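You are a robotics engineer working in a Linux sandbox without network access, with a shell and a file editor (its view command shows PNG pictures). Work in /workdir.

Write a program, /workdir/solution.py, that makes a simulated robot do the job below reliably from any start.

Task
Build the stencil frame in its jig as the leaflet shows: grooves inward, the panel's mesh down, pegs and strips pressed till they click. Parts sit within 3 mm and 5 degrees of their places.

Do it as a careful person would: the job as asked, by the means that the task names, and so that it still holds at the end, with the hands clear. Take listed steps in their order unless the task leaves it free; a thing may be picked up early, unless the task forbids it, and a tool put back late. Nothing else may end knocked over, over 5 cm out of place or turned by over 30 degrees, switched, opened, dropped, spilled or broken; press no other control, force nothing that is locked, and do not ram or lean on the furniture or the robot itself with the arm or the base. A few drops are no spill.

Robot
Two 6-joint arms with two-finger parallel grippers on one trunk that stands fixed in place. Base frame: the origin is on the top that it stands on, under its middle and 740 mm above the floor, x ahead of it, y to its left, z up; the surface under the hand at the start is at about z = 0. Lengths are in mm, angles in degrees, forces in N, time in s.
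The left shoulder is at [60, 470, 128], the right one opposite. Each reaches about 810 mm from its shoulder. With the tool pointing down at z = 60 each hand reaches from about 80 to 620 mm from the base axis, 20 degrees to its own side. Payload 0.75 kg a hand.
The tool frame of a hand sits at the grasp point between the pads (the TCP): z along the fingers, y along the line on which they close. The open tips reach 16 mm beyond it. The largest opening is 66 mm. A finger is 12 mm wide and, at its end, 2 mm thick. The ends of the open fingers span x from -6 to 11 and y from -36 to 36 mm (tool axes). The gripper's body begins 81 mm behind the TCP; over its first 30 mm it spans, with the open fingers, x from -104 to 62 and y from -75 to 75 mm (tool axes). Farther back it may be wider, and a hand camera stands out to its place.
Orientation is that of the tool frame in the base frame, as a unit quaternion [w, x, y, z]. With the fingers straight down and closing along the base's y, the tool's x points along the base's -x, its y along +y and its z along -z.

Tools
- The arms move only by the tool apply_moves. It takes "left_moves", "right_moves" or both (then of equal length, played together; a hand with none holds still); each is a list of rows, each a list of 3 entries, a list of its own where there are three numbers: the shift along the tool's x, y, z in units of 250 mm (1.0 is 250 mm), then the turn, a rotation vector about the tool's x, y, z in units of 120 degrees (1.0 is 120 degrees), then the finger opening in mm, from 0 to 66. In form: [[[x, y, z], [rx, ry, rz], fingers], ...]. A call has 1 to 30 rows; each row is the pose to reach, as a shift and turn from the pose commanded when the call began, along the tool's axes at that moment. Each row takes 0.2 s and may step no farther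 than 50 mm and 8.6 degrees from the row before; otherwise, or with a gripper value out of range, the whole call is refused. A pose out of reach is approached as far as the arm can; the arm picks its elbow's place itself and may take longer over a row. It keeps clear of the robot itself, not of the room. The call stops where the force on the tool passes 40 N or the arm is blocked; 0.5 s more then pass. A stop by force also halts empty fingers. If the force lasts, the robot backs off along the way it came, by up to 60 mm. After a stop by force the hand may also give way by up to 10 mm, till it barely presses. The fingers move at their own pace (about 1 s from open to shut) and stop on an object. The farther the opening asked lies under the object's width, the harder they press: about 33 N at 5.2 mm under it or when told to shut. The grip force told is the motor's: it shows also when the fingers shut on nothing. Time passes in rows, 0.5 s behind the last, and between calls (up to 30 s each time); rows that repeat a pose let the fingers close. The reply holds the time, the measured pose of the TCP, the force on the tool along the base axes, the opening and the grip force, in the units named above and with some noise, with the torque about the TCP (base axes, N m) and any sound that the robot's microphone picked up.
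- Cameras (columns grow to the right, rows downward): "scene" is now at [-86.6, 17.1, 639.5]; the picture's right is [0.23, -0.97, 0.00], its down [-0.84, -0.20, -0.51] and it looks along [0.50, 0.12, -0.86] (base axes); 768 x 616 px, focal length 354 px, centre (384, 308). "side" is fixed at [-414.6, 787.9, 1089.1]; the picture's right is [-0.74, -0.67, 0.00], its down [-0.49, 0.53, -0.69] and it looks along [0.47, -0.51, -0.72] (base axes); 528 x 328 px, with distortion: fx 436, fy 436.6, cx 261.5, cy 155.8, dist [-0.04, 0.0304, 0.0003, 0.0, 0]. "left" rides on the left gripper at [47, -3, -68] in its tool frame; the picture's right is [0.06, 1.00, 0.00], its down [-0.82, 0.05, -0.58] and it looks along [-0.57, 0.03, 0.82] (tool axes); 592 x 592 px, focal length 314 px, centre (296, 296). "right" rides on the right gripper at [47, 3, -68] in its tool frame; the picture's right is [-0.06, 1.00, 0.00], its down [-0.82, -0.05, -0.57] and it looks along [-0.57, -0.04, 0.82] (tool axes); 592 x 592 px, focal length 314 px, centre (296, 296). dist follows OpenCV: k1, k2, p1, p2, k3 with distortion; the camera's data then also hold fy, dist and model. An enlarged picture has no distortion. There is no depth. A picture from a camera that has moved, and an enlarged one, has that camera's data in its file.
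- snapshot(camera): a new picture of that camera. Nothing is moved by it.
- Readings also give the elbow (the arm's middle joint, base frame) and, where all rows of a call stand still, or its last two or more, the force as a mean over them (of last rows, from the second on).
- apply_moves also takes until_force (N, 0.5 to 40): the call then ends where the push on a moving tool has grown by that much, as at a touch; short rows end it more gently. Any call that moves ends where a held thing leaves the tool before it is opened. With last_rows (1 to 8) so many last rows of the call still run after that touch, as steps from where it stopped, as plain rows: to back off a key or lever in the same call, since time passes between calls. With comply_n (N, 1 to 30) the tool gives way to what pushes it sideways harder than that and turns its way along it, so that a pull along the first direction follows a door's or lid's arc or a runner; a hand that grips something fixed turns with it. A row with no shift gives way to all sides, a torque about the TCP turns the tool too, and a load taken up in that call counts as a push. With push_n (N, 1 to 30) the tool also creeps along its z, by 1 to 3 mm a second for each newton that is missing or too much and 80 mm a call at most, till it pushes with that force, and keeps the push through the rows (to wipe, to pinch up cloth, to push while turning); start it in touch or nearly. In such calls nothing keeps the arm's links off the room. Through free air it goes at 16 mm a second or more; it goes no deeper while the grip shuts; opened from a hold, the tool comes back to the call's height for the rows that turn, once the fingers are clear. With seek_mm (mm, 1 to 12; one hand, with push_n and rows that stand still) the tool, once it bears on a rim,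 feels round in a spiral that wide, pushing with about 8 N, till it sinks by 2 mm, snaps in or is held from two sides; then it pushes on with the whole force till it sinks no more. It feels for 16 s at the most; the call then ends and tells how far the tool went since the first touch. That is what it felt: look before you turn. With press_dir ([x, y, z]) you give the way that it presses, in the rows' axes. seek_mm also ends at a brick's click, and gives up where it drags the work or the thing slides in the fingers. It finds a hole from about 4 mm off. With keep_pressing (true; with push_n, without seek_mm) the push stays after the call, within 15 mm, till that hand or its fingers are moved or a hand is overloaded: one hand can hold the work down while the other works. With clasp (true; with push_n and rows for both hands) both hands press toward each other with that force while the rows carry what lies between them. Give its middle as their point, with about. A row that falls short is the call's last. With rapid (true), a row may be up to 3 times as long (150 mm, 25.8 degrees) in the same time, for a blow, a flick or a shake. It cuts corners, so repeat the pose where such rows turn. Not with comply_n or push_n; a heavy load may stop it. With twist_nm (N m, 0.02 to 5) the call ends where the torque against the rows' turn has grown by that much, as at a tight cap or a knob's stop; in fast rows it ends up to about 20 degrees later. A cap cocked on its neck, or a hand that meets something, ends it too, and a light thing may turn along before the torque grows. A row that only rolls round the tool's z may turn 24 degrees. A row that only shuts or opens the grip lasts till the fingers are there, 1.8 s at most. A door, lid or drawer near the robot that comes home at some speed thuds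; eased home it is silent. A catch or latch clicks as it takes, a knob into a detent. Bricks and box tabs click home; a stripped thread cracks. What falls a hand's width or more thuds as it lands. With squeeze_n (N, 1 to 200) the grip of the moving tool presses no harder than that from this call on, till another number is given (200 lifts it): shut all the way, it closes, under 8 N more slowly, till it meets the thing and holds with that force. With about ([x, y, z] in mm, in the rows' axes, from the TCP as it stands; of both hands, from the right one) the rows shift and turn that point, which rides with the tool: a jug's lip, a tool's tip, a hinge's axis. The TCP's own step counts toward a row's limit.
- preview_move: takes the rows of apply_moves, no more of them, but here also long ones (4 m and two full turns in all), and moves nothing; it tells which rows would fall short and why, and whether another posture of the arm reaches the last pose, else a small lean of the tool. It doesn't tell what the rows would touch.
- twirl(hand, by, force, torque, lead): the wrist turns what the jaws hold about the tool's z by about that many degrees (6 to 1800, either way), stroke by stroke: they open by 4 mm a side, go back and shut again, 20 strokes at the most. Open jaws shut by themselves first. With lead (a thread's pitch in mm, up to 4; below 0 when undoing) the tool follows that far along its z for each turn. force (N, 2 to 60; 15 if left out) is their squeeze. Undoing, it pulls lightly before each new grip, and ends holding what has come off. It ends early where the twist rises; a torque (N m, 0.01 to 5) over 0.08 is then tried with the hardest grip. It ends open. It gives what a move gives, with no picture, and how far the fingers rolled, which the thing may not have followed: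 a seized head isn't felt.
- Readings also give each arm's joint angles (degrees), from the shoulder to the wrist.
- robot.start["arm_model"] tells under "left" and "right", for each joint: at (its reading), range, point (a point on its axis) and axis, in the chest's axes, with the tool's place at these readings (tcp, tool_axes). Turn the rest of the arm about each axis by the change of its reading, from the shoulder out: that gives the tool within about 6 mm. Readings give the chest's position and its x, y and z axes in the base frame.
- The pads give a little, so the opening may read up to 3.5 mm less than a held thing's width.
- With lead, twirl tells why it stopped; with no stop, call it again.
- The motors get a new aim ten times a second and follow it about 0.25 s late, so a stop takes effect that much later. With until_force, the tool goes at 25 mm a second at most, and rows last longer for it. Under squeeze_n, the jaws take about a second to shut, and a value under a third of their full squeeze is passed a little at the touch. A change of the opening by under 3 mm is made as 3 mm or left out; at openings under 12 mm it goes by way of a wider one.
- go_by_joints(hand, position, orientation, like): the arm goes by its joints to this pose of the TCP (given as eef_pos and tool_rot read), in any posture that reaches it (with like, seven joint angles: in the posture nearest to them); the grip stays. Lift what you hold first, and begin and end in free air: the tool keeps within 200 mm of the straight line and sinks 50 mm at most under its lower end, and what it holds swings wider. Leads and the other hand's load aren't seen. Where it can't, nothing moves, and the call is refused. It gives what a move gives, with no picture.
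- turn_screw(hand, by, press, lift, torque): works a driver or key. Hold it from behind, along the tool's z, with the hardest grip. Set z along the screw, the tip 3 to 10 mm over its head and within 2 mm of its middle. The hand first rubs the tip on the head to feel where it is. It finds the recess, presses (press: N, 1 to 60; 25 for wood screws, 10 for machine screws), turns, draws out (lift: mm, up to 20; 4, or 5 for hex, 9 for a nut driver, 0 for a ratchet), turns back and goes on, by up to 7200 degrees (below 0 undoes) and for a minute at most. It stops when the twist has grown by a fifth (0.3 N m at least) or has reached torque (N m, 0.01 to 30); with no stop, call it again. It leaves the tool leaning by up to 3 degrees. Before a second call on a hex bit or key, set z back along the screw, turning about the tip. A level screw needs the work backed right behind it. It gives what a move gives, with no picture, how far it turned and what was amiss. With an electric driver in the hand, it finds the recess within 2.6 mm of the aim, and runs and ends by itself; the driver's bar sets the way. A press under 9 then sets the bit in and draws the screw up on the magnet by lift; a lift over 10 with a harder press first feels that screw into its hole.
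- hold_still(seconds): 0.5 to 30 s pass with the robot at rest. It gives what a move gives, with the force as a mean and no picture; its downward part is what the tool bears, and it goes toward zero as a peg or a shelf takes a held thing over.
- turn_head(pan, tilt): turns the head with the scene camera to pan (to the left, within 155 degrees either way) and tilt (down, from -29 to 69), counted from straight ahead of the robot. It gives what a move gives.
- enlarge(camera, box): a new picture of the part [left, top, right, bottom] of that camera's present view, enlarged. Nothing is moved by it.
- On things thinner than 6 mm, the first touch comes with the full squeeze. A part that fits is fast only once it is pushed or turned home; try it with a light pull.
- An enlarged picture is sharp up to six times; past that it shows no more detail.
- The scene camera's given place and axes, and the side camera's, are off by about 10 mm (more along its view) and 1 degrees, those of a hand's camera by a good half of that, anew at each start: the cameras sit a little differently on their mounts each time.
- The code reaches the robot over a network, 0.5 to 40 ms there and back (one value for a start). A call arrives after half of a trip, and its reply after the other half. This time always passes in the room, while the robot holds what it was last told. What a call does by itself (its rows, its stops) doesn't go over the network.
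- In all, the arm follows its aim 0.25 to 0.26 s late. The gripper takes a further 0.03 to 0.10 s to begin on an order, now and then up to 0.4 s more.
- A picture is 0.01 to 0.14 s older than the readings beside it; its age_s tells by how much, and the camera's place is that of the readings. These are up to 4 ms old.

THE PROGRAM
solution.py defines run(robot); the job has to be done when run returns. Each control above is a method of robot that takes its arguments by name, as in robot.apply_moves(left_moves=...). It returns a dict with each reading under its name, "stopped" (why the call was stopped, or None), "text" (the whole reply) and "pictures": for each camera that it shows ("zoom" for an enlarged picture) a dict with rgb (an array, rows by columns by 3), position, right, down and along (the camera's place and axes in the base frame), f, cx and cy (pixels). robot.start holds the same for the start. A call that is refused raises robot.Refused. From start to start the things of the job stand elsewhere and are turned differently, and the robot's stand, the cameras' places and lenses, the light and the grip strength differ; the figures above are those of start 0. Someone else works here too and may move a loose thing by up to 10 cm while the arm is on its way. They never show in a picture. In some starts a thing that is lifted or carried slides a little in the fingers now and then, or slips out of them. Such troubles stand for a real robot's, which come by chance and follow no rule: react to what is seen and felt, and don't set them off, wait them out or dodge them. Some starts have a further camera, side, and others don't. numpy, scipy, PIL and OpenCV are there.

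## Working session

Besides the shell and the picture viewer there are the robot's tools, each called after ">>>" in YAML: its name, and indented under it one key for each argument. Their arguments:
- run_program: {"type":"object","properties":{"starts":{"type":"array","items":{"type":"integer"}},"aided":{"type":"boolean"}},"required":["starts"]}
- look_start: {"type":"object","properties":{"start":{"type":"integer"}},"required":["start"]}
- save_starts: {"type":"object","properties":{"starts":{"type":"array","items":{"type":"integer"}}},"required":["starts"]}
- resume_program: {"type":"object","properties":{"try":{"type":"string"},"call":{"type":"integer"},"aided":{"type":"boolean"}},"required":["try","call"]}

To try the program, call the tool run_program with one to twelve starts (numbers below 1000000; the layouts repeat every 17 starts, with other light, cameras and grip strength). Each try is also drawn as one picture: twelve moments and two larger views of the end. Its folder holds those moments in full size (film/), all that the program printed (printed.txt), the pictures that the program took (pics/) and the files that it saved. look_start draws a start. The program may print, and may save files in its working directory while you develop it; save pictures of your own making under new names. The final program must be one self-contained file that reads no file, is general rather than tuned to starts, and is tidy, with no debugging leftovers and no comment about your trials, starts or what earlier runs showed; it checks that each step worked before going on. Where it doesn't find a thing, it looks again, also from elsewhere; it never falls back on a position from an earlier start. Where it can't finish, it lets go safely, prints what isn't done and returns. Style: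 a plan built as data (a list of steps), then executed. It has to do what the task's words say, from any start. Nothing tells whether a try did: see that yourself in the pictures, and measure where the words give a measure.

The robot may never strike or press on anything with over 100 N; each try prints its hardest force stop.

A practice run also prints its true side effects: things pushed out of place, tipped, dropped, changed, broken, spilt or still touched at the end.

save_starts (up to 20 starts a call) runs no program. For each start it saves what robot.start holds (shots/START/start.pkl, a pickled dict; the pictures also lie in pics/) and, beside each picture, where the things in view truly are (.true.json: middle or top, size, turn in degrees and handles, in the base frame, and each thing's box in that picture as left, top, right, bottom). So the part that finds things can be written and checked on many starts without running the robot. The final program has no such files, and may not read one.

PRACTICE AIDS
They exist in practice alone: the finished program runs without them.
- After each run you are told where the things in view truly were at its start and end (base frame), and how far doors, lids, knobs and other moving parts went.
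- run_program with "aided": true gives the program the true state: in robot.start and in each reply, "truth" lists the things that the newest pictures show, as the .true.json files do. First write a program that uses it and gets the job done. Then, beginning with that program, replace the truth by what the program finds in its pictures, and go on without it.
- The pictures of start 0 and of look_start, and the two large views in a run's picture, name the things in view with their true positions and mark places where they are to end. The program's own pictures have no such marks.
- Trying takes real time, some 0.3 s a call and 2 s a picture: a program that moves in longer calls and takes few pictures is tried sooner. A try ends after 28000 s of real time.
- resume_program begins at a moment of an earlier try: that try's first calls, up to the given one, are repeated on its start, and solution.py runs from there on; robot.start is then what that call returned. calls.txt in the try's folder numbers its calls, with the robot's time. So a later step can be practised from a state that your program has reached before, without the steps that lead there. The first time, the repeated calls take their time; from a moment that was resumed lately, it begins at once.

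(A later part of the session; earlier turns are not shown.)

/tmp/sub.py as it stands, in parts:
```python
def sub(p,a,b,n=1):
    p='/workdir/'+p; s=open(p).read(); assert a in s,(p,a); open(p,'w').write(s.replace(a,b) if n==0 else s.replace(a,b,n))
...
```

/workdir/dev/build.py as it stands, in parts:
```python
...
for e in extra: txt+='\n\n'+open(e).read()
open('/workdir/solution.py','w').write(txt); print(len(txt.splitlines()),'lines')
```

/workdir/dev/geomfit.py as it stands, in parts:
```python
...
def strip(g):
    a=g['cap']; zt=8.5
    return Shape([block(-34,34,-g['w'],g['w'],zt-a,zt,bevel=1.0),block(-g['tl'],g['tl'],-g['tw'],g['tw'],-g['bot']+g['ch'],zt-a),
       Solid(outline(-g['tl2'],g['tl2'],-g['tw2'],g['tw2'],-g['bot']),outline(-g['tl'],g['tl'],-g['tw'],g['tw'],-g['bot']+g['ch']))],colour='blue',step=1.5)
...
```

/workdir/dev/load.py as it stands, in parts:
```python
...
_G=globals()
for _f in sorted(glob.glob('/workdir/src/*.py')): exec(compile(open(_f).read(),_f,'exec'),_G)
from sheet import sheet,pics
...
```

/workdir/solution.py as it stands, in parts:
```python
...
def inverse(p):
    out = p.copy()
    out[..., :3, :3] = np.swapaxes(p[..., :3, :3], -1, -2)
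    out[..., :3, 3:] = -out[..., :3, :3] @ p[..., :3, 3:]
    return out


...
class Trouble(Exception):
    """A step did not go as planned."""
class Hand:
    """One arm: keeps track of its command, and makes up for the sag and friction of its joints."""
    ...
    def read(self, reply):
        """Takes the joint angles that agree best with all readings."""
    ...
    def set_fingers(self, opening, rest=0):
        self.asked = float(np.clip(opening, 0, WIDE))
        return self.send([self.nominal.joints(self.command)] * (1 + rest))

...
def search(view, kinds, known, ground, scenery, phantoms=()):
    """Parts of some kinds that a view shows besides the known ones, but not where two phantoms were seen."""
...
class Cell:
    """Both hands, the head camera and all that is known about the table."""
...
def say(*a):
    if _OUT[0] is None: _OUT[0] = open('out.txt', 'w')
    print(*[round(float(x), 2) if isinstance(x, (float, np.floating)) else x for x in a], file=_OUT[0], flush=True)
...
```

```bash
cd /workdir && cat src/g_hand.py src/l_cell.py
```

```text
# ---------------------------------------------------------------- driving one arm

SAG = np.array([0, 0.21, 0.12, 0.65, 0.5, 0])               # degrees for each N m of the arm's weight
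STICKING = np.array([0.18, 0.62, 0.58, 0.2, 0.3, 0.27])     # degrees that a joint trails its command
SCATTER = np.array([0.1, 0.14, 0.2, 0.15, 0.18, 0.18])      # how exactly a joint goes where it is sent
STIFFNESS = np.array([3.3, 3.3, 4.1, 1.5, 1.5, 0.8])        # N m for each degree
JOINT_SETS = np.array(list(itertools.product((False, True), repeat=6)))[1:]
WIDE = 66.0
STAND_BACK = 55     # a gripper comes and goes along its fingers for so many mm


def back(distance):
    """A move of the tool backward along its fingers."""
    return pose(at=(0, 0, -distance))


class Trouble(Exception):
    """A step did not go as planned."""


class Hand:
    """One arm: keeps track of its command, and makes up for the sag and friction of its joints."""

    def __init__(self, robot, name):
        self.robot, self.name = robot, name
        self.side = 1 if name == 'left' else -1
        self.signs = np.array([-1, 1, 1, -1, 1, -1]) if name == 'left' else np.ones(6)
        self.nominal = self.arm = Arm(self.side)
        self.learnt = np.zeros((2, 6))
        self.sightings, self.tint = [], np.ones(3)
        self.held, self.grip = None, ORIGIN         # the part in the fingers, and the tool's pose in that part's frame
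        self.width = 0                              # the opening at which it was gripped
        self.clicked = False
        self.read(robot.start)
        self.asked = WIDE if self.opening > 60 else float(self.opening)
        self.command, self.sure = self.nominal.tool(self.q), False

    def read(self, reply):
        """Takes the joint angles that agree best with all readings."""
        self.reply = reply
        q = np.delete(reply[self.name + '_joint angles'], 2) * self.signs
        told = pose(Rotation.from_quat(np.roll(reply[self.name + '_tool_rot'], -1)).as_matrix(), reply[self.name + '_eef_pos'])
        trust = np.array([1, 1, 1, 1.2, 1.2, 1.2])
        rows = np.vstack([self.nominal.slopes(q) * trust[:, None], 1.6 * np.eye(6)])
        self.q = q + np.linalg.lstsq(rows, np.r_[gap(self.nominal.tool(q), told) * trust, np.zeros(6)], rcond=None)[0]
        self.opening = reply[self.name + '_grip_width']
        self.clicked |= any(word in str(reply.get('heard')) for word in ('snap', 'click'))

    @property
    def tool(self):
        return self.arm.tool(self.q)

    def gripper(self):
        """The shapes of the gripper, each with its pose."""
        return [(fingers_at(round(self.opening * 2) * 5), self.tool), (PALM, self.tool)]

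    def picture(self, zoom=1):
        """A view from the hand's camera, at the place where the arm's model puts it."""
        if zoom == 1:
            picture = self.robot.snapshot(camera=self.name)['pictures'][self.name]
            self.picture_size = np.array(picture['rgb'].shape[1::-1])
        else:
            box = np.outer((1 - 1 / zoom, 1 + 1 / zoom), self.picture_size / 2).astype(int)
            picture = self.robot.enlarge(camera=self.name, box=box.ravel().tolist())['pictures']['zoom']
        view = View(picture, tint=self.tint)
        self.q = self.nominal.joints(view.told @ inverse(self.nominal.mount))
        view.posture, view.camera = self.q, self.tool @ self.arm.mount
        view.hiding = [(self.gripper()[0][0], inverse(self.arm.mount), 1.5)]
        return view

    def trail(self, q, way):
        """How far the joints end from their command after going up (1), down (-1) or nowhere (0)."""
        weight = self.nominal.weight_on_joints(q)
        sticking = STICKING + np.abs(weight) * (0, 0.087, 0, 0.1, 0.1, 0)
        return SAG * weight - way * sticking + (self.learnt[0] * (1 - way) + self.learnt[1] * (1 + way)) / 2

    def learn(self, goal, way, gain):
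        miss = np.clip(self.q - goal, -1, 1)
        self.learnt = np.clip(self.learnt + gain * miss * [way < 0, way > 0], -1, 1)

    def anchor(self, q):
        """Goes to a posture in free air by a call that leaves no doubt about the command."""
        command = self.nominal.tool(q)
        self.read(self.robot.go_by_joints(hand=self.name, position=command[:3, 3].tolist(),
                                          orientation=np.roll(Rotation.from_matrix(command[:3, :3]).as_quat(), 1).tolist(),
                                          like=np.insert(q * self.signs, 2, 0).tolist()))
        self.command, self.sure = command, not self.reply['stopped']

    def make_sure(self):
        if not self.sure:
            with contextlib.suppress(self.robot.Refused):
                self.anchor(self.q - self.trail(self.q, 0))

    def send(self, commands):
        """Plays commanded joint angles, one set a row. Tells whether they ran to their end."""
        if not np.isfinite(commands).all():
            raise Trouble(f'the {self.name} arm cannot reach there')
        poses = [self.command]
        for goal in self.nominal.tool(np.array(commands)):
            step = gap(poses[-1], goal)
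            count = math.ceil(max(norm(step[:3]) / 48, norm(step[3:]) / 8.2, 1))
            poses += [nudged(poses[-1], step * (i + 1) / count) for i in range(count)]
        for first in range(1, len(poses), 21):
            batch = np.array(poses[first:first + 21])
            rows = [[(s[:3, 3] / 250).tolist(), (turn_vec(s[:3, :3]) / 120).tolist(), self.asked]
                    for s in inverse(self.command) @ batch]
            self.read(self.robot.apply_moves(**{self.name + '_moves': rows}))
            self.command, cut_short = batch[-1], self.reply['stopped'] or 'out of reach' in self.reply['text']
            if cut_short:
                say('  SHORT', self.robot.n, self.q) if not self.reply['stopped'] else 0
                self.command, self.sure = self.nominal.tool(self.q - self.trail(self.q, 0)), False
            if self.held and abs(self.opening - self.width) > 4:
                raise Trouble(f'the {self.held.kind} has slipped in the fingers')
            if cut_short:
                return False
        return True

    def follow(self, path, rest=0):
        """Takes the joints through the postures of a path, one a row."""
        path = np.array(path)
        moves = np.diff(np.vstack([self.q, path]), axis=0)
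        ways = np.sign(moves) * (np.abs(np.cumsum(moves[::-1], 0)[::-1]) + np.abs(np.cumsum(moves, 0)) > 0.2)
        commands = path - self.trail(path, ways)
        done = self.send(list(commands) + [commands[-1]] * rest)
        if done and np.abs(self.q - path[-1]).max() < 1.5:
            self.learn(path[-1], ways[-1], 0.3)
        return done

    def line(self, goal, step=25):
        """The postures along the straight way to a pose of the tool, slowing toward its end."""
        way = gap(self.tool, goal)
        count = math.ceil(max(norm(way[:3]) / step, norm(way[3:]) / 5, 1)) + 1
        shares = np.minimum((np.arange(count) + 1) / (count - 0.7), 1)
        return self.arm.joints(np.array([nudged(self.tool, way * share) for share in shares]))

    def slide(self, goal, step=25, rest=0):
        path = self.line(goal, step) if np.isfinite(goal).all() else None
        if path is None or joint_room(path).min() < -8:
            raise Trouble(f'the {self.name} arm cannot go that way')
        return self.follow(path, rest)

    def draw_back(self, rest=0):
        """Goes back along the fingers, as far as the joints let it."""
        path = itertools.takewhile(lambda q: joint_room(q) > -5, self.line(self.tool @ back(STAND_BACK), 13))
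        return self.follow([*path] or [self.q], rest)

    def creep(self, command, rows):
        """Changes the commanded joint angles evenly over some rows."""
        start = self.nominal.joints(self.command)
        return self.send([start + (command - start) * min(i / rows, 1) for i in range(1, rows + 2)])

    def ease(self, step, rows):
        """Turns some joints slowly by a step, and leaves the others where they stick."""
        goal = self.q + step - self.trail(self.q + step, np.sign(step))
        return self.creep(np.where(step != 0, goal, self.nominal.joints(self.command)), rows)

    def bear_down(self, tool, point, forces, lowest, leeway):
        """Pushes a point of the tool down, ever harder, till it clicks, is low enough or slides off. Gives the height reached."""
        for force in forces:
            astray = carry(self.tool, point) - carry(tool, point)
            if norm(astray[:2]) > leeway:
                break
            aim = self.arm.joints(shifted(tool, np.r_[astray[:2] / 2, min(astray[2], 0)]))
            bend = -np.degrees(self.arm.slopes(aim, point)[2]) / 1000 * force / STIFFNESS
            before = carry(self.tool, point)[2]
            went = self.creep(aim + bend - self.trail(aim, np.clip(bend / 0.2, -1, 1)), 3)
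            say('    push', self.name, force, carry(self.tool, point) - (*carry(tool, point)[:2], lowest), self.reply[self.name + '_ft_force'], self.clicked)
            if not went:
                return before
            if self.clicked or carry(self.tool, point)[2] < lowest:
                break
        reached = carry(self.tool, point)[2]
        self.creep(self.q - self.trail(self.q, 0), 2)
        return reached

    def set_fingers(self, opening, rest=0):
        self.asked = float(np.clip(opening, 0, WIDE))
        return self.send([self.nominal.joints(self.command)] * (1 + rest))

    def settle(self, goal, point, slack, tries=10):
        """Brings a point of the tool to its goal by the fewest and finest joints. Gives what is left, in slacks; inf if blocked."""
        for attempt in range(tries + 1):
            miss = gap(self.tool @ pose(at=point), goal @ pose(at=point)) / slack
            left = max(norm(miss[:2]), np.abs(miss[2:]).max())
            if norm((miss * slack)[:3]) > 12:
                say('  FAR', miss * slack)
                return math.inf
            if left < 1 + 0.1 * attempt or attempt == tries:
                return left
            slopes = self.arm.slopes(self.q, point) / np.array(slack)[:, None]
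            best = math.inf, np.zeros(6)
            for used in JOINT_SETS:
                step = np.zeros(6)
                step[used] = np.linalg.lstsq(slopes[:, used], miss, rcond=None)[0]
                cost = norm(miss - slopes @ step) ** 2 + 0.4 * norm(slopes * SCATTER * used) ** 2
                if cost < best[0] and np.abs(step).max() < 4:
                    best = cost, step
            aim, way = self.q + best[1], np.sign(best[1])
            if not self.send([aim - self.trail(aim, way)] * 3):
                return math.inf
            self.learn(aim, way, 0.5)
# ---------------------------------------------------------------- the robot and what it knows

IN_ITS_PLACE = {False: (3, 3, 0.2, 0.2, 0.2, 2), True: (1, 1, 4, 2, 2, 1)}      # how far off a large and a small part may be


class Cell:
    """Both hands, the head camera and all that is known about the table."""

    def __init__(self, robot):
        self.robot = robot
        self.hands = [Hand(robot, name) for name in ('left', 'right')]
        self.parts = []
        self.phantoms = []          # parts that were not found again from close by
        self.mishaps = []           # where things went wrong
        self.base = None            # the poses of the robot's base and of its head camera in the jig's frame
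        self.head = None
        self.calibrated = []
        self.inspected = False
        self.rng = np.random.default_rng(1)

    def other(self, hand):
        return self.hands[hand is self.hands[0]]

    # -- what is where

    def lying(self, but=None):
        return [p for p in self.parts if p is not but and all(p is not h.held for h in self.hands)]

    def loose(self, kind=None):
        return [p for p in self.lying() if p.place is None and kind in (None, p.kind)]

    def seated(self, kind=None):
        return [p for p in self.parts if p.place is not None and kind in (None, p.kind)]

    def fast(self, part):
        """Whether a part has clicked, or is held by one that has."""
        return part.place is not None and any(p.home and (p is part or part.kind not in SMALL and part.touches(p, 3)) for p in self.parts)

    def unseat(self, part):
        """Counts a part as loose again, and with it those that rest on it."""
        for above in self.seated():
            if ORDER.index(above.kind) > ORDER.index(part.kind) and above.touches(part, 3) and not self.fast(above):
                self.unseat(above)
        part.place = None

    def bodies(self, but=None):
        return self.scenery + [p.body for p in self.lying(but)]

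    def room(self, but=None):
        return Room(self.fixed.plus(p.body for p in self.lying(but)), self.posts)

    def ground(self, but=None):
        """What loose parts may lie on."""
        bodies = [p.body for p in self.lying(but) if p.place is not None or p.kind not in SMALL]
        return Terrain().plus(self.station + bodies).grown(-3)

    def mishaps_near(self, part):
        return sum(norm(point - part.pose[:3, 3]) < 20 for point in self.mishaps)

    # -- getting about

    @staticmethod
    def parked(hand):
        return hand.nominal.joints(pose(rot_z(15 * hand.side) @ DOWN, (311, 537 * hand.side, 300)))

    def beside(self, hand):
        """The other hand's forearm, gripper and load."""
        other = self.other(hand)
        elbow, wrist, tool = other.arm.chain(other.q)
        load = [(other.held.shape, tool @ inverse(other.grip))] if other.held else []
        return [(FOREARM_SHAPE, pose(least_turn(UP, wrist - elbow), elbow))] + other.gripper() + load

    def travel(self, hand, goal, rest=0):
        """Takes a hand to a posture, clear of the table, the other hand and its load; higher if it meets something."""
        if joint_room(goal) < -3:
            raise Trouble(f'the {hand.name} arm cannot reach there')
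        detours = [hand.nominal.joints(pose(rot_z(-50 * hand.side) @ DOWN, (280, 230 * hand.side, 280))), self.parked(hand)]
        for least_lift in (0, 35, 70):
            hand.make_sure()
            rows = route(hand, goal, self.room(), self.beside(hand), detours, least_lift)
            if rows is None:
                break
            if hand.follow(rows, rest) and np.abs(hand.q - goal).max() < 4:
                return hand.make_sure()
            hand.sure = False
        raise Trouble(f'the {hand.name} arm found no clear way')

    def park(self, hand):
        """Takes a hand out of the way; the other one first, if that bars it."""
        try:
            if np.abs(hand.q - self.parked(hand)).max() > 4:
                self.travel(hand, self.parked(hand))
        except Trouble:
            for each in (self.other(hand), hand):
                self.travel(each, self.parked(each))

    def outlooks(self, hand, marks, nearest, farthest, upward=0.0):
        """Postures, well over the table, whose camera has one of some marks in the middle of its view or so far up in it."""
        room, reach = self.room(), self.rng.uniform(nearest, farthest, 1500)
        tools = np.array([pose(turn(np.r_[self.rng.normal(0, 24, 2), 0]) @ rot_z(self.rng.uniform(0, 360)) @ DOWN) for _ in reach])
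        cameras = tools @ hand.arm.mount
        sight = cameras[:, :3, :3] @ unit((0, -upward, 1))
        tools = shifted(tools, self.rng.choice(marks, len(reach)) - cameras[:, :3, 3] - sight * reach[:, None])
        postures = hand.arm.joints(tools)
        good = np.flatnonzero((joint_room(postures) > 8) & (sight[:, 2] < -0.6))
        good = good[(room.for_fingers(tools[good], WIDE, 45) > 55) & (room.for_arm(hand.arm, postures[good], WIDE).min(0) > 65)
                    & (room.wider(45).clearance(carry(tools[good], PALM_SKIN)) > 40)]
        return postures[good], reach[good], -sight[good, 2]

    # -- looking over the table

    def head_picture(self):
        """An enlarged picture of the part of the head camera's view that shows the table."""
        low, high = np.clip([self.table_pixels.min(0), self.table_pixels.max(0)], 0, self.head_size)
        counts = np.ceil((high - low) / self.head_size * 3.6).astype(int)
        tile = np.ceil(self.head_size * ((high - low + 4 * counts) / counts / self.head_size).max())
        xs, ys = (np.linspace(a, b - side, n).clip(0, size - side) for a, b, side, n, size in zip(low, high, tile, counts, self.head_size))
        boxes = [np.r_[x, y, (x, y) + tile].astype(int).tolist() for y in ys for x in xs]
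        return stitched([self.robot.enlarge(camera='scene', box=box)['pictures']['zoom'] for box in boxes])

    def head_view(self):
        for hand in self.hands:
            self.park(hand)
        view = View(self.head_picture(), self.head, tint=self.head_tint)
        self.follow_jig(view)
        return view

    def stand(self, base, board, table):
        """Takes note of where the robot, the board and the table's backdrop stand in the jig's frame."""
        self.station = STATION[:2] + [(RACKS, board), (BOARD, board)]
        self.scenery = self.station[:3] + [(BACKDROP, table), (PEDESTALS, base)]
        self.fixed = Terrain().plus(self.station)
        self.posts = [(BACKDROP, table), (POLE, base)] + [(KEEP_OUT, base @ pose(at=SHOULDER * (1, h.side, 0))) for h in self.hands]
        for hand in self.hands:
            hand.arm = Arm(hand.side, base, hand.arm.errors)
        self.base, self.board, self.table = base, board, table

    def follow_jig(self, view):
        """The jig can slide on the board, and the board on the table; in the jig's frame, all else then moves."""
        jig, board, parts = self.station[:2], self.station[2:], [p.body for p in self.lying()]
        move, board_move = inverse(slid(view, jig, board + parts)), slid(view, board, jig + parts)
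        for part in self.loose():
            if not JIG.covers(part.pose[:3, 3]):
                on_board = BOARD.covers(carry(inverse(self.board), part.pose[:3, 3]))
                part.pose = move @ (board_move if on_board else ORIGIN) @ part.pose
        view.camera = self.head = move @ self.head
        self.stand(move @ self.base, move @ board_move @ self.board, move @ self.table)
        for hand in self.calibrated:
            hand.sightings = [(q, move @ camera, covariance) for q, camera, covariance in hand.sightings]
            hand.arm = calibrated(hand.arm, hand.sightings)

    def find_jig(self):
        """Takes the arms out of the view, and finds the jig and the parts."""
        for hand in self.hands:
            hand.anchor(self.parked(hand))
        for pan, tilt in ((0, 52), (0, 44), (20, 52), (-20, 52)):
            self.robot.turn_head(pan=pan, tilt=tilt)
            whole = View(self.robot.snapshot(camera='scene')['pictures']['scene'])
            self.head_size = whole.size
            self.table_pixels = whole.pixels([(x, y, 20) for x, y in ((40, 430), (200, 660), (750, 660)) for y in (y, -y)])
            picture = self.head_picture()
            station = find_station(picture)
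            if station:
                break
        else:
            raise Trouble('the jig is not to be seen')
        base, camera = station
        self.head_tint = colour_cast([View(picture, camera)])
        self.head = fit_camera(View(picture, camera, tint=self.head_tint), STATION, [], 1.5)[0]
        self.stand(base, ORIGIN, ORIGIN)
        self.survey(View(picture, self.head, tint=self.head_tint))

    def still_there(self, part, view):
        """Whether a view shows a part where it is thought to be."""
        bodies = self.bodies(part)
        if part.place is None:
            again = or_freely(rated(part.kind, part.pose, [view], bodies, 2, self.ground(part)), part.pose, [view], bodies, 2)
        else:
            again = rated(part.kind, part.pose, [view], bodies, 2, sigma=IN_ITS_PLACE[part.kind in SMALL])
        say('    there', part.kind, part.place, again.score, gap(part.pose, again.pose))
        return again.score > 0.8 * SURE[part.kind] and norm(gap(again.pose, part.pose)[:3]) < 5.5

    def open_places(self, kind):
        """The places for a kind of part that are empty and ready for it."""
        ready = all(len(self.seated(k)) == KIT[k] for k in MADE_BY[kind])
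        return [i for i in range(KIT[kind]) if ready and all(p.place != i for p in self.seated(kind))]

    def take_in(self, part):
        """Adds a part that has been found; as seated, if it lies in a place."""
        for index, turned in itertools.product(self.open_places(part.kind), alike(part.kind)):
            place = PLACES[part.kind][index] @ turned
            aside, height = off_place(part.shape, part.pose, place)
            if part.pose[2, 2] > 0.996 and (aside < 4.5 and height < 10 if part.kind in SMALL else aside < 2.5 and height < 3.5):
                part.place = index
                part.pose = nudged(place, gap(place, part.pose) * ((1, 1, 1, 0, 0, 0) if part.kind in SMALL else (1, 1, 0, 0, 0, 1)))
                break
        self.parts.append(part)

    def seek(self, view, kinds, phantoms=()):
        """Adds the parts of some kinds that a view shows in their places or elsewhere."""
        for kind, index in [(k, i) for k in kinds if k in SMALL for i in self.open_places(k)]:
            part = rated(kind, shifted(PLACES[kind][index], 3 * UP), [view], self.bodies(), 3, sigma=IN_ITS_PLACE[True])
            if part.score > 0.45 and sum(p.kind == kind for p in self.parts) < KIT[kind] and not any(map(part.overlaps, self.parts)):
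                self.take_in(part)
        for part in sorted(search(view, kinds, self.parts, self.ground(), self.scenery, phantoms), key=lambda p: ORDER.index(p.kind)):
            self.take_in(part)

    def survey(self, view):
        """Keeps the parts that a view of the whole table still shows, and seeks the others in it."""
        unsure = self.loose() + [p for p in self.seated() if p.kind not in SMALL and not self.fast(p)]
        for part in [p for p in unsure if not self.still_there(p, view)]:
            self.unseat(part)
            self.parts.remove(part)
        for kinds in (BARS + ('panel',), ('strip',), ('peg',)):
            self.seek(view, kinds, self.phantoms)
        say('  survey', len(self.seated()), [(p.kind, p.pose[:3, 3].round().astype(int).tolist(), round(float(p.score), 2)) for p in self.loose()])

    def look_around(self, kind):
        """Seeks a part with the hands' cameras, from over every stretch of the table; first where something last went wrong."""
        spots = carry(self.base, [(x, y, 10) for x in (110, 270, 430, 590) for y in np.linspace(-550, 550, 7)])
        last, known = self.mishaps[-1] if self.mishaps else np.zeros(3), len(self.parts)
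        for spot in spots[np.argsort(norm(spots - last, axis=1))]:
            hand = min(self.hands, key=lambda h: norm(h.arm.foot[:3, 3] - spot))
            postures, _, steepness = self.outlooks(hand, [spot], 230, 290, 0.4)
            if len(postures):
                self.park(self.other(hand))
                hand.asked = WIDE
                self.travel(hand, postures[np.argmin(np.abs(postures - hand.q).max(1) / 400 - steepness)], 3)
                view = hand.picture()
                self.sight(hand, [view], 3)
                self.seek(view, [kind])
                say('  around', spot, len(self.loose(kind)))
                if len(self.parts) > known:
                    return
        raise Trouble(f'a {kind} is nowhere to be seen')

    # -- calibration

    def calibration_postures(self, hand, count):
        """Postures, as unlike each other as can be, from which the camera sees the jig; the first from afar."""
        marks = np.array([(0, 0, 30), (-hand.side * 110, 70, 30), (-hand.side * 110, -70, 30), (hand.side * 90, 0, 30)])
        postures, reach, steepness = self.outlooks(hand, marks, 190, 340)
        chosen, spread = [postures[np.argmax(reach + 400 * steepness)]], np.array([20, 20, 30, 35, 25, 70])
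        while len(chosen) < count:
            chosen.append(postures[norm((postures[:, None] - chosen) / spread, axis=2).min(1).argmax()])
        ordered = [chosen.pop(0)]
        while chosen:
            ordered.append(chosen.pop(np.abs(chosen - ordered[-1]).max(1).argmin()))
        return ordered

    def sight(self, hand, views, reach, afresh=False):
        """Adds what some views show of the station to the hand's calibration, and corrects the views by it."""
        others = [p.body for p in self.lying()]
        for view in views:
            fits = [fit_camera(view, self.station, others, reach)]
            if afresh and support(fits[0][2]) < 0.55:
                view.camera = aimed(view)
                for wider in (2 * reach, reach):
                    fits.append(fit_camera(view, self.station, others, wider))
                    view.camera = fits[-1][0]
            camera, covariance, traces = max(fits, key=lambda fit: support(fit[2]))
            if support(traces) > 0.42 and sum(t.count for t in traces) > 40:
                hand.sightings.append((view.posture, camera, covariance))
        if hand.sightings:
            hand.arm = calibrated(hand.arm, hand.sightings)
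        for view in views:
            view.camera = hand.arm.tool(view.posture) @ hand.arm.mount

    def calibrate(self, hand):
        """Measures how an arm and its camera are really built."""
        views, hand.sightings = [], []
        for q in self.calibration_postures(hand, 9):
            self.travel(hand, q)
            views.append(hand.picture())
        for reach in (8, 6, 4, 2):
            afresh, hand.sightings = len(hand.sightings) < 6, []
            self.sight(hand, views, 8 if afresh else reach, afresh)
            say('  calibrated', hand.name, len(hand.sightings))
        if len(hand.sightings) < 6:
            hand.arm = Arm(hand.side, self.base)
            raise Trouble(f'the {hand.name} camera cannot make out the jig')
        hand.tint = colour_cast(views)
        self.calibrated.append(hand)
        self.park(hand)
```

```bash
cd /workdir && grep -n "say(\|show(\|blame(" src/*.py | grep -v "^src/o_skill\|^src/g_hand\|^src/l_cell" | cut -c1-220; cat src/0_head.py; python3 -c "import pyflakes" 2>&1; python3 -c "import pylint" 2>&1; python3 --version; export OMP_NUM_THREADS=1; (timeout 400 python3 dev/dry.py -f -d 0 5 15 2>&1 | grep -v "test" | tail -30)
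```

```text
src/h_survey.py:50:    say('    slid', len(fits), score, gap(ORIGIN, move)[[0, 1, 5]])
src/m_plan.py:57:        say('  pick', part.kind, part.pose[:3, 3], 'tilt', angle_between(part.pose[:3, 2], UP), 'cost', cost, [(h.hand.name, float(h.width), float(h.opening), round(angle_between((h.at @ h.grip)[:3, 2], 
src/n_watch.py:61:        say('    fit', x[:6], [(t.count, round(support([t]), 2)) for t in own], 'cam', np.abs(x[6:9]).max(), 'rest', sum(t.count for t in rest), support(rest), show(traces))
src/n_watch.py:117:    say('    lying', part.kind, gap(part.pose, seen.pose), seen.score, show(fit_pose(part.shape, seen.pose, [view], bodies, .3, [.01] * 6)[1]))
src/n_watch.py:157:            say('    helper', norm(point - (helper.tool @ helper.arm.mount)[:3, 3]))
src/n_watch.py:159:    say('    NO HELPER')
src/p_job.py:62:                say('STEP', step.name, cell.robot.n, cell.robot.clock)
src/p_job.py:67:            say('TROUBLE', step.name, trouble, cell.robot.n, blame(trouble))
import collections
import contextlib
import functools
import itertools
import math

import cv2
import numpy as np
from scipy.optimize import linprog
from scipy.spatial import ConvexHull
from scipy.spatial.transform import Rotation
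Traceback (most recent call last):
  File "<string>", line 1, in <module>
    import pyflakes
ModuleNotFoundError: No module named 'pyflakes'
Traceback (most recent call last):
  File "<string>", line 1, in <module>
    import pylint
ModuleNotFoundError: No module named 'pylint'
Python 3.13.15
[] 0 calls 563 rows 4751 pics 153 cpu 59
[] 5 calls 562 rows 4692 pics 149 cpu 39
[] 15 calls 563 rows 4679 pics 153 cpu 42
```

```bash
cd /workdir && cat src/m_plan.py src/n_watch.py
```

```text
# ---------------------------------------------------------------- where the parts go, and by which hands

LET_GO = {'long bar': 1.3, 'short bar': 1.3, 'peg': 5, 'panel': 10, 'strip': 3}     # height over its place at which a part is left


def free_places(cell, kind):
    return [i for i in cell.open_places(kind) if not any(Part(kind, PLACES[kind][i]).overlaps(p) for p in cell.loose())]


def seating(cell, kind, hand, grips, widths, room, leeway=0):
    """For each free place and each grip, the cost of setting the part down there and the opening to let it go."""
    return {i: standing(hand, shifted(PLACES[kind][i], LET_GO[kind] * UP) @ grips, widths, room, leeway) for i in free_places(cell, kind)}


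def finishing(cell, kind, room):
    """For each hand and grasp, the least cost of seating a part."""
    grasps, out = GRASPS[kind], {}
    for hand in cell.hands:
        costs = [costs for costs, _ in seating(cell, kind, hand, grasps.grips, grasps.widths, room).values()]
        out[hand] = grasps.best_alike(np.min(costs + [np.inf + grasps.costs], 0))
    return out


def attitudes(cell, part):
    """The poses by which a part may be taken, with their costs: a tilted strip rights itself between the pads."""
    at = part.pose
    if part.kind == 'peg':
        axis = at[:3, 2]
        level = unit(np.cross(UP if abs(axis[2]) < 0.9 else X, axis))
        return [(pose(np.c_[np.cross(level, axis), level, axis], at[:3, 3]), 0)]
    racked = at[2, 2] > 0.9 and norm(carry(inverse(cell.board), at[:3, 3])[:2] - RACK_SLOTS, axis=1).min() < 6
    rolls = (0, 10, -10, 20, -20) if part.kind == 'strip' and not racked else (0,)
    return [(at @ pose(at=4.5 * Z) @ pose(rot_x(roll)) @ pose(at=-4.5 * Z), abs(roll) / 5) for roll in rolls]


def first_holds(cell, part, leeway=0):
    """The cost, the number of the grasp and the hold for each way of picking a part up; shuffled where that has failed."""
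    grasps, room, out = GRASPS[part.kind], cell.room(part), []
    poses, extras = zip(*attitudes(cell, part))
    for hand in cell.hands:
        costs, openings = np.moveaxis([standing(hand, at @ grasps.grips, grasps.widths, room, leeway) for at in poses], 1, 0)
        costs = costs + np.array(extras)[:, None] + grasps.costs + leeway
        costs += cell.mishaps_near(part) * (cell.rng.uniform(0, 2) + cell.rng.uniform(0, 2, len(grasps.costs)))
        out += [(costs[k, i], i, Hold(hand, grasps.grips[i], grasps.widths[i], openings[k, i], poses[k]))
                for i, k in enumerate(costs.argmin(0)) if np.isfinite(costs[k, i])]
    return out if out or leeway else first_holds(cell, part, LEEWAY)


def plan_pick(cell, part, onward):
    """The first hold on a lying part: one from which it can go on to a place, if that is wanted and possible."""
    room, firsts = cell.room(part), first_holds(cell, part)
    if not firsts:
        raise Trouble(f'there is no way to take a {part.kind}')
    if onward:
        finish = finishing(cell, part.kind, room)
        cost, holds = chain_of_holds(part.kind, [(c, finish[hold.hand][i], hold) for c, i, hold in firsts], finish, cell.hands, room)
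        say('  pick', part.kind, part.pose[:3, 3], 'tilt', angle_between(part.pose[:3, 2], UP), 'cost', cost, [(h.hand.name, float(h.width), float(h.opening), round(angle_between((h.at @ h.grip)[:3, 2], -UP))) for h in holds or ()])
        if holds:
            return holds[0]
    return min(firsts, key=lambda first: first[0])[2]


def covered(cell, part):
    """Whether another part lies on this one."""
    return cell.room(part).terrain.clearance(carry(part.pose, part.shape.skin(5))) < -4 and any(
        other.pose[2, 3] > part.pose[2, 3] + 2 and other.touches(part, 2) for other in cell.loose())


def next_part(cell, kind):
    """The part to take next: any that strays in the jig, else the easiest of a kind, else one that is in its way."""
    def effort(part):
        return min((cost for cost, _, _ in first_holds(cell, part)), default=np.inf) + 6 * covered(cell, part) + 3 * cell.mishaps_near(part)

    strays = [p for p in cell.loose() if (np.abs(carry(p.pose, p.shape.skin(10))[:, :2]) < (131, 101)).all(1).any()]
    for parts in (strays, cell.loose(kind)):
        efforts = [effort(p) for p in parts]
        if np.isfinite(efforts).any():
            return parts[np.argmin(efforts)]
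    nearest = [p for p in cell.loose() if any(p is not w and p.touches(w, 25) for w in cell.loose(kind)) and np.isfinite(effort(p))]
    if not nearest:
        raise Trouble(f'there is no way to take a {kind}')
    return min(nearest, key=effort)


def resting_place(cell, hand):
    """A pose of the tool, and an opening, at which the part in a hand can be let go just over a bare spot of the table."""
    part, room, rng, count = hand.held, cell.room(), cell.rng, 12000
    turns = np.array([rot_z(yaw) @ RESTING[part.kind][i] @ rot_z(roll * (part.kind == 'peg')) @ hand.grip[:3, :3] for yaw, roll, i
                      in zip(*rng.uniform(0, 360, (2, count)), rng.integers(len(RESTING[part.kind]), size=count))])
    turns[::2] = Rotation.from_rotvec(rng.normal(0, 0.3, (count // 2, 3))).as_matrix() @ turns[::2]
    tools = np.tile(ORIGIN, (count, 1, 1))
    spots = rng.uniform((130, -150, 0), (600, 550, 0), (count, 3)) * (1, hand.side, 1)
    tools[:, :3, :3], tools[:, :3, 3] = turns, carry(cell.base, spots)
    tools = tools[tools[:, 2, 2] < -0.4]
    skins = carry(tools @ inverse(hand.grip), part.shape.skin(8))
    under = room.terrain.clearance(skins)
    lift = np.maximum(1.5 - under, 1 - room.for_fingers(tools, hand.width + 14, 4))
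    uneven = [(room.wider(-m).clearance(skins[:, :, None]) - room.wider(m).clearance(skins[:, :, None])).max(1) > 1 for m in (14, 24, 35)]
    bare = ~uneven[0] & (skins[..., 2].min(1) - under < BOARD_TOP + 1)
    tools, fall = shifted(tools, lift[:, None] * UP)[bare], (under + lift)[bare]
    costs, openings = standing(hand, tools, np.full(len(tools), hand.width), room)
    costs += 3 * np.sum(uneven, 0)[bare]
    poses = tools @ inverse(hand.grip)
    costs += fall / 2 + np.array([oddness(part.kind, at) for at in poses]) / 3 + 3 * (poses[:, 2, 2] < 0.9) * (part.kind != 'peg')
    costs[distance_from(room.posts, carry(poses, part.shape.box)) < 70] = np.inf
    costs += norm(carry(inverse(cell.base), poses[:, :3, 3])[:, :2] - (300, 0), axis=1) / 150
    if not np.isfinite(costs).any():
        raise Trouble(f'there is no room to put a {part.kind} down')
    return tools[costs.argmin()], openings[costs.argmin()]
# ---------------------------------------------------------------- close looks with the hands' cameras

CAMERA_DOUBT = (0.6, 0.6, 0.6, 0.15, 0.15, 0.15)
IN_FINGERS = np.array([3, 0.5, 3, 3, 8, 1.5])       # how far a part may be from where it is thought to be held
ON_ITS_OWN = np.array([2, 2, 3, 4, 4, 3])           # the same for one that has been let go
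CLEARLY_SEEN = {'long bar': 0.65, 'short bar': 0.65, 'panel': 0.65, 'strip': 0.65, 'peg': 0.6}


def bars_in_jig(cell, but=None):
    return [p for p in cell.seated() if p is not but and p.kind in BARS]


def place_of(cell, kind, index, makers=None):
    """A place, moved along with the bars that make it."""
    at = PLACES[kind][index]
    bars = [p for p in bars_in_jig(cell) if p.kind in (makers or MADE_BY[kind])]
    if kind in SMALL:
        bars = [min(bars, key=lambda p: p.shape.distance(carry(inverse(p.pose), at[None, :3, 3]))[0])]
    steps = np.array([gap(at, bar.pose @ inverse(PLACES[bar.kind][bar.place]) @ at) for bar in bars] or [np.zeros(6)])
    step = steps.mean(0) * (1, 1, 0, 0, 0, 1)
    if kind == 'short bar':
        step[5] = -math.degrees((steps[0, 0] - steps[1, 0]) / (bars[0].pose[1, 3] - bars[1].pose[1, 3]))
    return nudged(at, step)


class Look:
    """Pictures of one part by one or both hands, fitted together with the jig and the bars in it."""

    def __init__(self, cell, part, hands, zoom=1):
        self.part, self.hands = part, hands
        self.views = [hand.picture(zoom if i else 1) for i, hand in enumerate(hands)]
        for hand, view in zip(hands, self.views):
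            view.hiding += [(shape, inverse(view.camera) @ at, 2.0) for shape, at in cell.other(hand).gripper()]
        by_jig = np.abs(hands[0].tool[:2, 3]).max() < 170 and hands[0].tool[2, 3] < 125
        self.marks = [CORNERS, JIG] if by_jig else []
        self.bars = bars_in_jig(cell, part) if by_jig else []
        self.others = [p.body for p in cell.lying(part) if p not in self.bars and norm(p.pose[:2, 3]) < 300]

    def arrange(self, x, guess, pivot, held):
        """The poses of the part, the cameras and the bars for some parameters."""
        count = 6 + 6 * len(self.views)
        cameras = [nudged(view.camera, step) for view, step in zip(self.views, x[6:count].reshape(-1, 6))]
        at = pivot @ nudged(ORIGIN, x[:6]) @ inverse(pivot) @ guess
        bars = [nudged(bar.pose, np.array([a, b, 0, 0, 0, c])) for bar, (a, b, c) in zip(self.bars, x[count:].reshape(-1, 3))]
        return cameras[0] @ inverse(self.views[0].camera) @ at if held else at, cameras, bars

    def fit(self, guess, pivot, doubt, reach, held):
        """The share of the part's edges that are found near a guess, whether the jig is amiss, and the poses."""
        def layout(x):
            at, cameras, bars = self.arrange(x, guess, pivot, held)
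            things = [(self.part.shape, at)] + [(b.shape, p) for b, p in zip(self.bars, bars)] + [(s, ORIGIN) for s in self.marks]
            entries = []
            for view, eye in zip(self.views, inverse(np.array(cameras))):
                seen = [(shape, eye @ p, 0.5) for shape, p in things + self.others]
                entries += [(view, *seen[i][:2], seen[:i] + seen[i + 1:] + view.hiding) for i in range(len(things))]
            return entries

        x, _, traces = solve(layout, np.r_[doubt, CAMERA_DOUBT * len(self.views), (0.7, 0.7, 0.4) * len(self.bars)], reach)
        own = traces[::len(traces) // len(self.views)]
        rest = [t for t in traces if t not in own]
        say('    fit', x[:6], [(t.count, round(support([t]), 2)) for t in own], 'cam', np.abs(x[6:9]).max(), 'rest', sum(t.count for t in rest), support(rest), show(traces))
        amiss = sum(t.count for t in rest) > 100 and support(rest) < 0.25
        return (support(own) * min(1, sum(t.count for t in own) / 30), amiss, *self.arrange(x, guess, pivot, held))

    def best(self, guesses, pivot, doubt, held):
        """Tries guesses till one fits well, and keeps what the best of them tells. Gives its score."""
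        fits = []
        for guess, reach in guesses:
            fits.append(self.fit(guess, pivot, doubt, reach, held))
            if fits[-1][0] > CLEARLY_SEEN[self.part.kind]:
                break
        score, self.jig_amiss, at, cameras, bars = max(fits, key=lambda fit: fit[0])
        self.frames = {hand: view.camera @ inverse(camera) for hand, view, camera in zip(self.hands, self.views, cameras)}
        if score > SURE[self.part.kind] * 0.8:
            self.part.pose = at
            for bar, found in zip(self.bars, () if self.jig_amiss else bars):
                bar.pose = found
        return score

    def check_jig(self):
        if self.jig_amiss:
            raise Trouble('the jig is not where it was')


def watch_held(cell, hand, helper=None, grips=(), zoom=1):
    """Measures how a part lies in the fingers. Gives, for each hand, the move from true poses to those to send it to."""
    part = hand.held
    look = Look(cell, part, [hand] + [helper] * bool(helper), zoom)
    pivot = hand.tool @ pose(at=PINCH)
    guesses = [(hand.tool @ inverse(grip), 2.5) for grip in (hand.grip, *grips)]
    guesses += [(pivot @ pose(rot_y(angle)) @ inverse(pivot) @ guesses[0][0], 6) for angle in (0, 14, -14, 30, -30)]
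    if look.best(guesses, pivot, IN_FINGERS, True) <= SURE[part.kind] * 0.8:
        raise Trouble(f'the {part.kind} is not in the fingers as it should be')
    hand.grip = inverse(look.frames[hand] @ part.pose) @ hand.tool
    look.check_jig()
    return look.frames


def watch_seated(cell, part, hands):
    """Measures where a part has come to lie in the frame."""
    guesses = [(part.pose, 2.5), (part.pose, 6), (shifted(part.pose, 6 * UP), 8)]
    look = Look(cell, part, hands)
    if look.best(guesses, part.pose, ON_ITS_OWN, False) <= SURE[part.kind] * 0.8:
        raise Trouble(f'the {part.kind} is not to be seen in its place')
    look.check_jig()


def watch_lying(cell, hand, part):
    """Measures from close by where a loose part lies."""
    view, bodies, ground = hand.picture(), cell.bodies(part), cell.ground(part)
    cell.sight(hand, [view], 2.5)
    seen = rated(part.kind, part.pose, [view], bodies, 4, ground)
    if seen.score < 0.75 and part.kind != 'panel':
        others = outline_guesses(view, part.kind, part.pose[:3, 3], bodies) if part.kind in SMALL else rolled(part.pose)
        seen = best_of(part.kind, [seen.pose] + others, [view], bodies, ground)
    seen = or_freely(seen, part.pose, [view], bodies, 4)
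    say('    lying', part.kind, gap(part.pose, seen.pose), seen.score, show(fit_pose(part.shape, seen.pose, [view], bodies, .3, [.01] * 6)[1]))
    if seen.score < SURE[part.kind] or any(seen.overlaps(p) for p in cell.lying(part)):
        cell.parts.remove(part)
        cell.phantoms.append(part)
        raise Trouble(f'a {part.kind} is no longer where it was')
    part.pose = min(seen.pose @ alike(part.kind), key=lambda at: norm(gap(at, part.pose)[3:]))


def viewpoints(cell, helper, hand, point):
    """Postures, the best first, from which one hand's camera sees a point under the other hand from the side."""
    rng, count = np.random.default_rng(3), 6000
    cameras = np.tile(ORIGIN, (count, 1, 1))
    cameras[:, :3, :3] = (rotations(2, rng.uniform(0, 360, count)) @ rotations(1, rng.uniform(108, 155, count))
                          @ rotations(2, rng.uniform(0, 360, count)))
    sight, reach, tool, room = cameras[:, :3, 2], rng.uniform(150, 450, count), hand.tool, cell.room()
    cameras[:, :3, 3] = point - sight * reach[:, None]
    postures = helper.arm.joints(cameras @ inverse(helper.arm.mount))
    own = unit(point - (tool @ hand.arm.mount)[:3, 3])
    costs = reach / 90 + 4 * (sight @ own) ** 2 - 1.5 * sight[:, 2] + np.where(joint_room(postures) > 8, 0, np.inf)
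    ranking = np.argsort(costs + np.abs(postures - helper.q).max(1) / 150)[:np.isfinite(costs).sum()]
    shapes = [shape for shape, _ in hand.gripper()]
    bodies = cell.beside(helper) + [(shape, tool @ back(way)) for shape in shapes for way in (-10, STAND_BACK)]
    marks = carry(inverse(tool), point + np.array([(x, y, z) for x in (-4, 4) for y in (-4, 4) for z in (-5, 6)]))

    def in_sight(i):
        return hand.held.kind not in SMALL or not any(shape.hides(marks, carry(inverse(tool), cameras[i, :3, 3]), 1).any() for shape in shapes)

    for first in range(0, len(ranking), 100):
        order = ranking[first:first + 100]
        order = order[(room.for_travel(helper, postures[order], bodies).min(0) > 28) & (arms_apart(helper, postures[order], hand, hand.q) > 140)]
        yield from postures[list(itertools.islice(filter(in_sight, order), 1))]


def stand_by(cell, hand, point):
    """Brings the other hand to where it can watch a point under a hand. Gives the hands that can see it."""
    helper = cell.other(hand)
    helper.asked = WIDE
    for posture in itertools.islice(viewpoints(cell, helper, hand, point), 3):
        with contextlib.suppress(Trouble):
            cell.travel(helper, posture, 3)
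            say('    helper', norm(point - (helper.tool @ helper.arm.mount)[:3, 3]))
            return [hand, helper]
    say('    NO HELPER')
    if np.abs(helper.q - cell.parked(helper)).max() > 4:
        cell.travel(helper, cell.parked(helper))
    return [hand]
```

```bash
cd /workdir && grep -h -c "TROUBLE" runs/02[12]_start*/out.txt | tr '\n' ' '; echo; grep "TROUBLE.*slipped\|STOP.*\(left\|slip\)" runs/019_start*/out.txt runs/02[12]_start*/out.txt | cut -c6-230 | head -50; cat dev/stats.py; cat dev/barpos.py
```

```text
2 11 4 2 0 6 9 3 4 1 3 10 1 2 2 1 2 0 0 0 0 2 1 1 
019_start0/out.txt:  STOP 327 stopped in row 9 (right hand): the held thing left the tool; the commanded pose is now the meas
019_start0/out.txt:TROUBLE seat peg 3 the peg has slipped in the fingers 327 [('fit_part', 2313), ('pick_up', 2140), ('wring_out', 2108), ('follow', 819), ('send', 808)]
019_start21/out.txt:TROUBLE seat short bar 2 the short bar has slipped in the fingers 163 [('fit_part', 2318), ('bring', 2300), ('hand_over', 2150), ('travel', 1624), ('follow', 819), ('send', 808)]
019_start21/out.txt:  STOP 431 stopped in row 4 (left hand): the held thing left the tool; the commanded pose is now the measu
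019_start21/out.txt:TROUBLE seat short bar 2 the short bar has slipped in the fingers 431 [('fit_part', 2318), ('bring', 2299), ('seat', 2223), ('travel', 1624), ('follow', 819), ('send', 808)]
019_start24/out.txt:  STOP 109 stopped in row 3 (left hand): the force on the tool passed its limit at 48 N (the readings are 
019_start24/out.txt:  STOP 111 stopped in row 6 (left hand): the force on the tool passed its limit at 40 N (the readings are 
019_start24/out.txt:  STOP 118 stopped in row 8 (left hand): the force on the tool passed its limit at 56 N (the readings are 
019_start25/out.txt:  STOP 860 stopped in row 3 (left hand): the force on the tool passed its limit at 40 N (the readings are 
019_start25/out.txt:  STOP 873 stopped in row 4 (left hand): the force on the tool passed its limit at 40 N (the readings are 
019_start25/out.txt:  STOP 885 stopped in row 3 (left hand): the force on the tool passed its limit at 40 N (the readings are 
019_start25/out.txt:  STOP 902 stopped in row 3 (left hand): the force on the tool passed its limit at 40 N (the readings are 
019_start25/out.txt:  STOP 915 stopped in row 2 (left hand): the force on the tool passed its limit at 40 N (the readings are 
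019_start25/out.txt:  STOP 930 stopped in row 2 (left hand): the force on the tool passed its limit at 40 N (the readings are 
019_start25/out.txt:  STOP 943 stopped in row 2 (left hand): the force on the tool passed its limit at 40 N (the readings are 
019_start25/out.txt:  STOP 959 stopped in row 2 (left hand): the force on the tool passed its limit at 40 N (the readings are 
019_start25/out.txt:  STOP 1005 stopped in row 4 (left hand): the force on the tool passed its limit at 40 N (the readings are 
019_start25/out.txt:  STOP 1019 stopped in row 2 (left hand): the force on the tool passed its limit at 40 N (the readings are 
019_start25/out.txt:  STOP 1032 stopped in row 3 (left hand): the force on the tool passed its limit at 40 N (the readings are 
021_start32/out.txt:TROUBLE seat panel 1 the panel has slipped in the fingers 507 [('free_hands', 2467), ('set_down', 2247), ('travel', 1680), ('follow', 826), ('send', 815)]
021_start32/out.txt:  STOP 509 stopped in row 3 (left hand): the held thing left the tool; the commanded pose is now the measu
021_start33/out.txt:  STOP 550 stopped in row 5 (left hand): the held thing left the tool; the commanded pose is now the measu
021_start33/out.txt:TROUBLE seat panel 1 the panel has slipped in the fingers 550 [('fit_part', 2398), ('bring', 2380), ('hand_over', 2221), ('travel', 1680), ('follow', 826), ('send', 815)]
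021_start42/out.txt:  STOP 94 stopped in row 20 (left hand): the held thing left the tool; the commanded pose is now the meas
021_start42/out.txt:TROUBLE seat long bar 2 the long bar has slipped in the fingers 94 [('fit_part', 2398), ('bring', 2379), ('seat', 2303), ('travel', 1680), ('follow', 826), ('send', 815)]
021_start44/out.txt:  STOP 58 stopped in row 4 (left hand): the force on the tool passed its limit at 48 N (the readings are 
022_start49/out.txt:  STOP 437 stopped in row 8 (left hand): the held thing left the tool; the commanded pose is now the measu
022_start49/out.txt:TROUBLE seat panel 1 the panel has slipped in the fingers 437 [('fit_part', 2459), ('bring', 2437), ('seat', 2363), ('travel', 1705), ('follow', 832), ('send', 821)]
022_start51/out.txt:  STOP 291 stopped in row 11 (right hand): the held thing left the tool; the commanded pose is now the mea
022_start51/out.txt:TROUBLE seat peg 2 the peg has slipped in the fingers 291 [('fit_part', 2454), ('pick_up', 2269), ('wring_out', 2237), ('follow', 832), ('send', 821)]
022_start51/out.txt:  STOP 492 stopped in row 7 (left hand): the held thing left the tool; the commanded pose is now the measu
022_start51/out.txt:TROUBLE seat panel 1 the panel has slipped in the fingers 492 [('fit_part', 2459), ('bring', 2437), ('seat', 2395), ('slide', 848), ('follow', 832), ('send', 821)]
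022_start57/out.txt:  STOP 207 stopped in row 4 (right hand): the held thing left the tool; the commanded pose is now the meas
022_start57/out.txt:TROUBLE seat short bar 2 the short bar has slipped in the fingers 207 [('fit_part', 2459), ('bring', 2437), ('seat', 2363), ('travel', 1705), ('follow', 832), ('send', 821)]
"""stats.py runprefix: insertion attempts"""
import sys,glob,re
for f in sorted(glob.glob(f'/workdir/runs/{sys.argv[1]}*/out.txt')):
    out=[];cur=None
    for l in open(f):
        w=l.split()
        if not w: continue
        if w[0]=='STEP':
            if w[1]=='seat': cur=[w[2][0]+w[2][1] ,'']; out.append(cur)
            elif cur: cur[1]+='/'
        elif cur is None: continue
        elif w[0]=='enter': cur[1]+='%.0f,'%-float(w[1])
        elif w[0]=='close': cur[1]+='c'
        elif w[0]=='push': cur[1]+='p'
        elif w[0]=='HEARD': cur[1]+='!' if 'snap' in l else '?'
        elif w[0]=='STOP': cur[1]+='S'
        elif w[0]=='TROUBLE': cur[1]+='T'
    print(f.split('/')[-2][4:],' '.join(a+':'+b for a,b in out)[:int(sys.argv[2]) if len(sys.argv)>2 else 420])
"""barpos.py RUN...: bars' offsets (x,y) at each step, and the way the pushes strayed."""
import sys; sys.path.insert(0,'/workdir/dev')
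from replay import replay
import numpy as np
def patch(G):
    b0=G['Look'].best
    def best(s,*a):
        r=b0(s,*a)
        if s.bars and s.part.kind in ('peg','panel','strip'):
            t=' '.join('%s%d(%+.1f %+.1f %+.1f)'%(b.kind[0],b.place,*G['gap'](G['PLACES'][b.kind][b.place],b.pose)[[0,1,5]]) for b in sorted(s.bars,key=lambda b:(b.kind,b.place)))
            key=(id(s.part))
            if key not in seen and s.part.kind!='strip' or s.part.kind=='strip' and 'strip' not in seen: print(' ',s.part.kind,s.hands[0].name[0],np.round(s.part.pose[:2,3]).astype(int),t)
            seen.update([key,s.part.kind])
        return r
    G['Look'].best=best
for r in sys.argv[1:]:
    seen=set(); print(r); replay(r,patch=patch)
```

```bash
cd /workdir && cat > exp/chaos.py <<'EOF'
_CH = np.random.default_rng(); _DOOM = {}; _TRAVEL = [False]; _DROPS = [0]
_ODDS = {'long bar': .15, 'short bar': .15, 'peg': .3, 'panel': .25, 'strip': .22}
_travel0, _follow0 = Cell.travel, Hand.follow
def _travel(cell, hand, goal, rest=0):
    _TRAVEL[0] = True
    try: return _travel0(cell, hand, goal, rest)
    finally: _TRAVEL[0] = False
def _follow(hand, path, rest=0):
    if hand.held and _TRAVEL[0] and len(path) > 1:
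        if hand.held not in _DOOM: _DOOM[hand.held] = _CH.random() < _ODDS[hand.held.kind] and _DROPS[0] < 4
        if _DOOM[hand.held] and _CH.random() < .75:
            _DOOM[hand.held] = False; _DROPS[0] += 1
            _follow0(hand, path[:_CH.integers(1, len(path) + 1)])
            part, hand.held = hand.held, None
            say('CHAOS', part.kind, (hand.tool @ inverse(hand.grip))[:3, 3], hand.robot.n)
            hand.set_fingers(hand.width + 14, 2); hand.set_fingers(0, 0); hand.held = part
            raise Trouble(f'the {part.kind} has slipped in the fingers')
    return _follow0(hand, path, rest)
Cell.travel, Hand.follow = _travel, _follow
EOF
cat > dev/final.py <<'EOF'
"""final.py [out]: the program without its debug lines."""
import glob,sys,re,ast,builtins
out=sys.argv[1] if len(sys.argv)>1 else '/workdir/solution.py'
parts=[open(f).read().strip('\n') for f in sorted(glob.glob('/workdir/src/*.py'))]
lines=[l for l in '\n\n\n'.join(parts).split('\n') if not l.lstrip().startswith('say(')]
txt='\n'.join(re.sub(r'\bdbg(, dbg)* = ','',l) for l in lines)+'\n'
tree=ast.parse(txt); open(out,'w').write(txt)
print(len(lines),'lines; longest',max(map(len,lines)))
for w in ('say','show','blame','dbg','truth','pickle','open'):
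    for i,l in enumerate(txt.split('\n')):
        if re.search(r'\b%s\('%w,l) or w in('dbg','truth','pickle') and w in l: print('LEFT',i+1,l)
names=lambda n,c:[x.id for x in ast.walk(n) if isinstance(x,ast.Name) and isinstance(x.ctx,c)]
loaded=set(names(tree,ast.Load))|{x.attr for x in ast.walk(tree) if isinstance(x,ast.Attribute) and isinstance(x.ctx,ast.Load)}
stored=set(names(tree,ast.Store))|{a.arg for a in ast.walk(tree) if isinstance(a,ast.arg)}|set(dir(builtins))
for n in ast.walk(tree):
    if isinstance(n,(ast.FunctionDef,ast.ClassDef)):
        stored.add(n.name)
        if n.name not in loaded and not n.name.startswith('__') and n.name!='run': print('unused def',n.name)
    if isinstance(n,ast.ExceptHandler): stored.add(n.name)
    if isinstance(n,ast.alias):
        stored.add(n.asname or n.name)
        if (n.asname or n.name) not in loaded: print('unused import',n.name)
    if isinstance(n,ast.FunctionDef):
        u=(set(names(n,ast.Store))|{a.arg for a in n.args.args})-set(names(n,ast.Load))-{'_','self'}
        if u: print('unused local',n.name,u)
    if isinstance(n,ast.Attribute) and isinstance(n.ctx,ast.Store) and n.attr not in loaded: print('unused attr',n.attr)
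for n in tree.body:
    if isinstance(n,ast.Assign):
        for x in names(n,ast.Store):
            if x not in loaded: print('unused global',x)
print('undefined',set(names(tree,ast.Load))-stored)
EOF
python3 dev/final.py /tmp/final.py; cat dev/sub.py
```

```text
2588 lines; longest 147
unused def wrapped
unused local solve {'last'}
unused local panel_guesses {'bodies'}
unused local slot_guesses {'bodies'}
unused local stick_guesses {'bodies'}
unused local plan_pick {'cost'}
unused local pin {'left'}
unused local seat {'left'}
unused local bring {'total'}
unused local lay {'left'}
undefined set()
def sub(p,a,b,n=1):
    p='/workdir/'+p; s=open(p).read(); assert a in s,(p,a); open(p,'w').write(s.replace(a,b) if n==0 else s.replace(a,b,n))
def between(p,a,b,new):
    p='/workdir/'+p; s=open(p).read(); i=s.index(a); j=s.index(b,i) if b else len(s); open(p,'w').write(s[:i]+new+s[j:])
```

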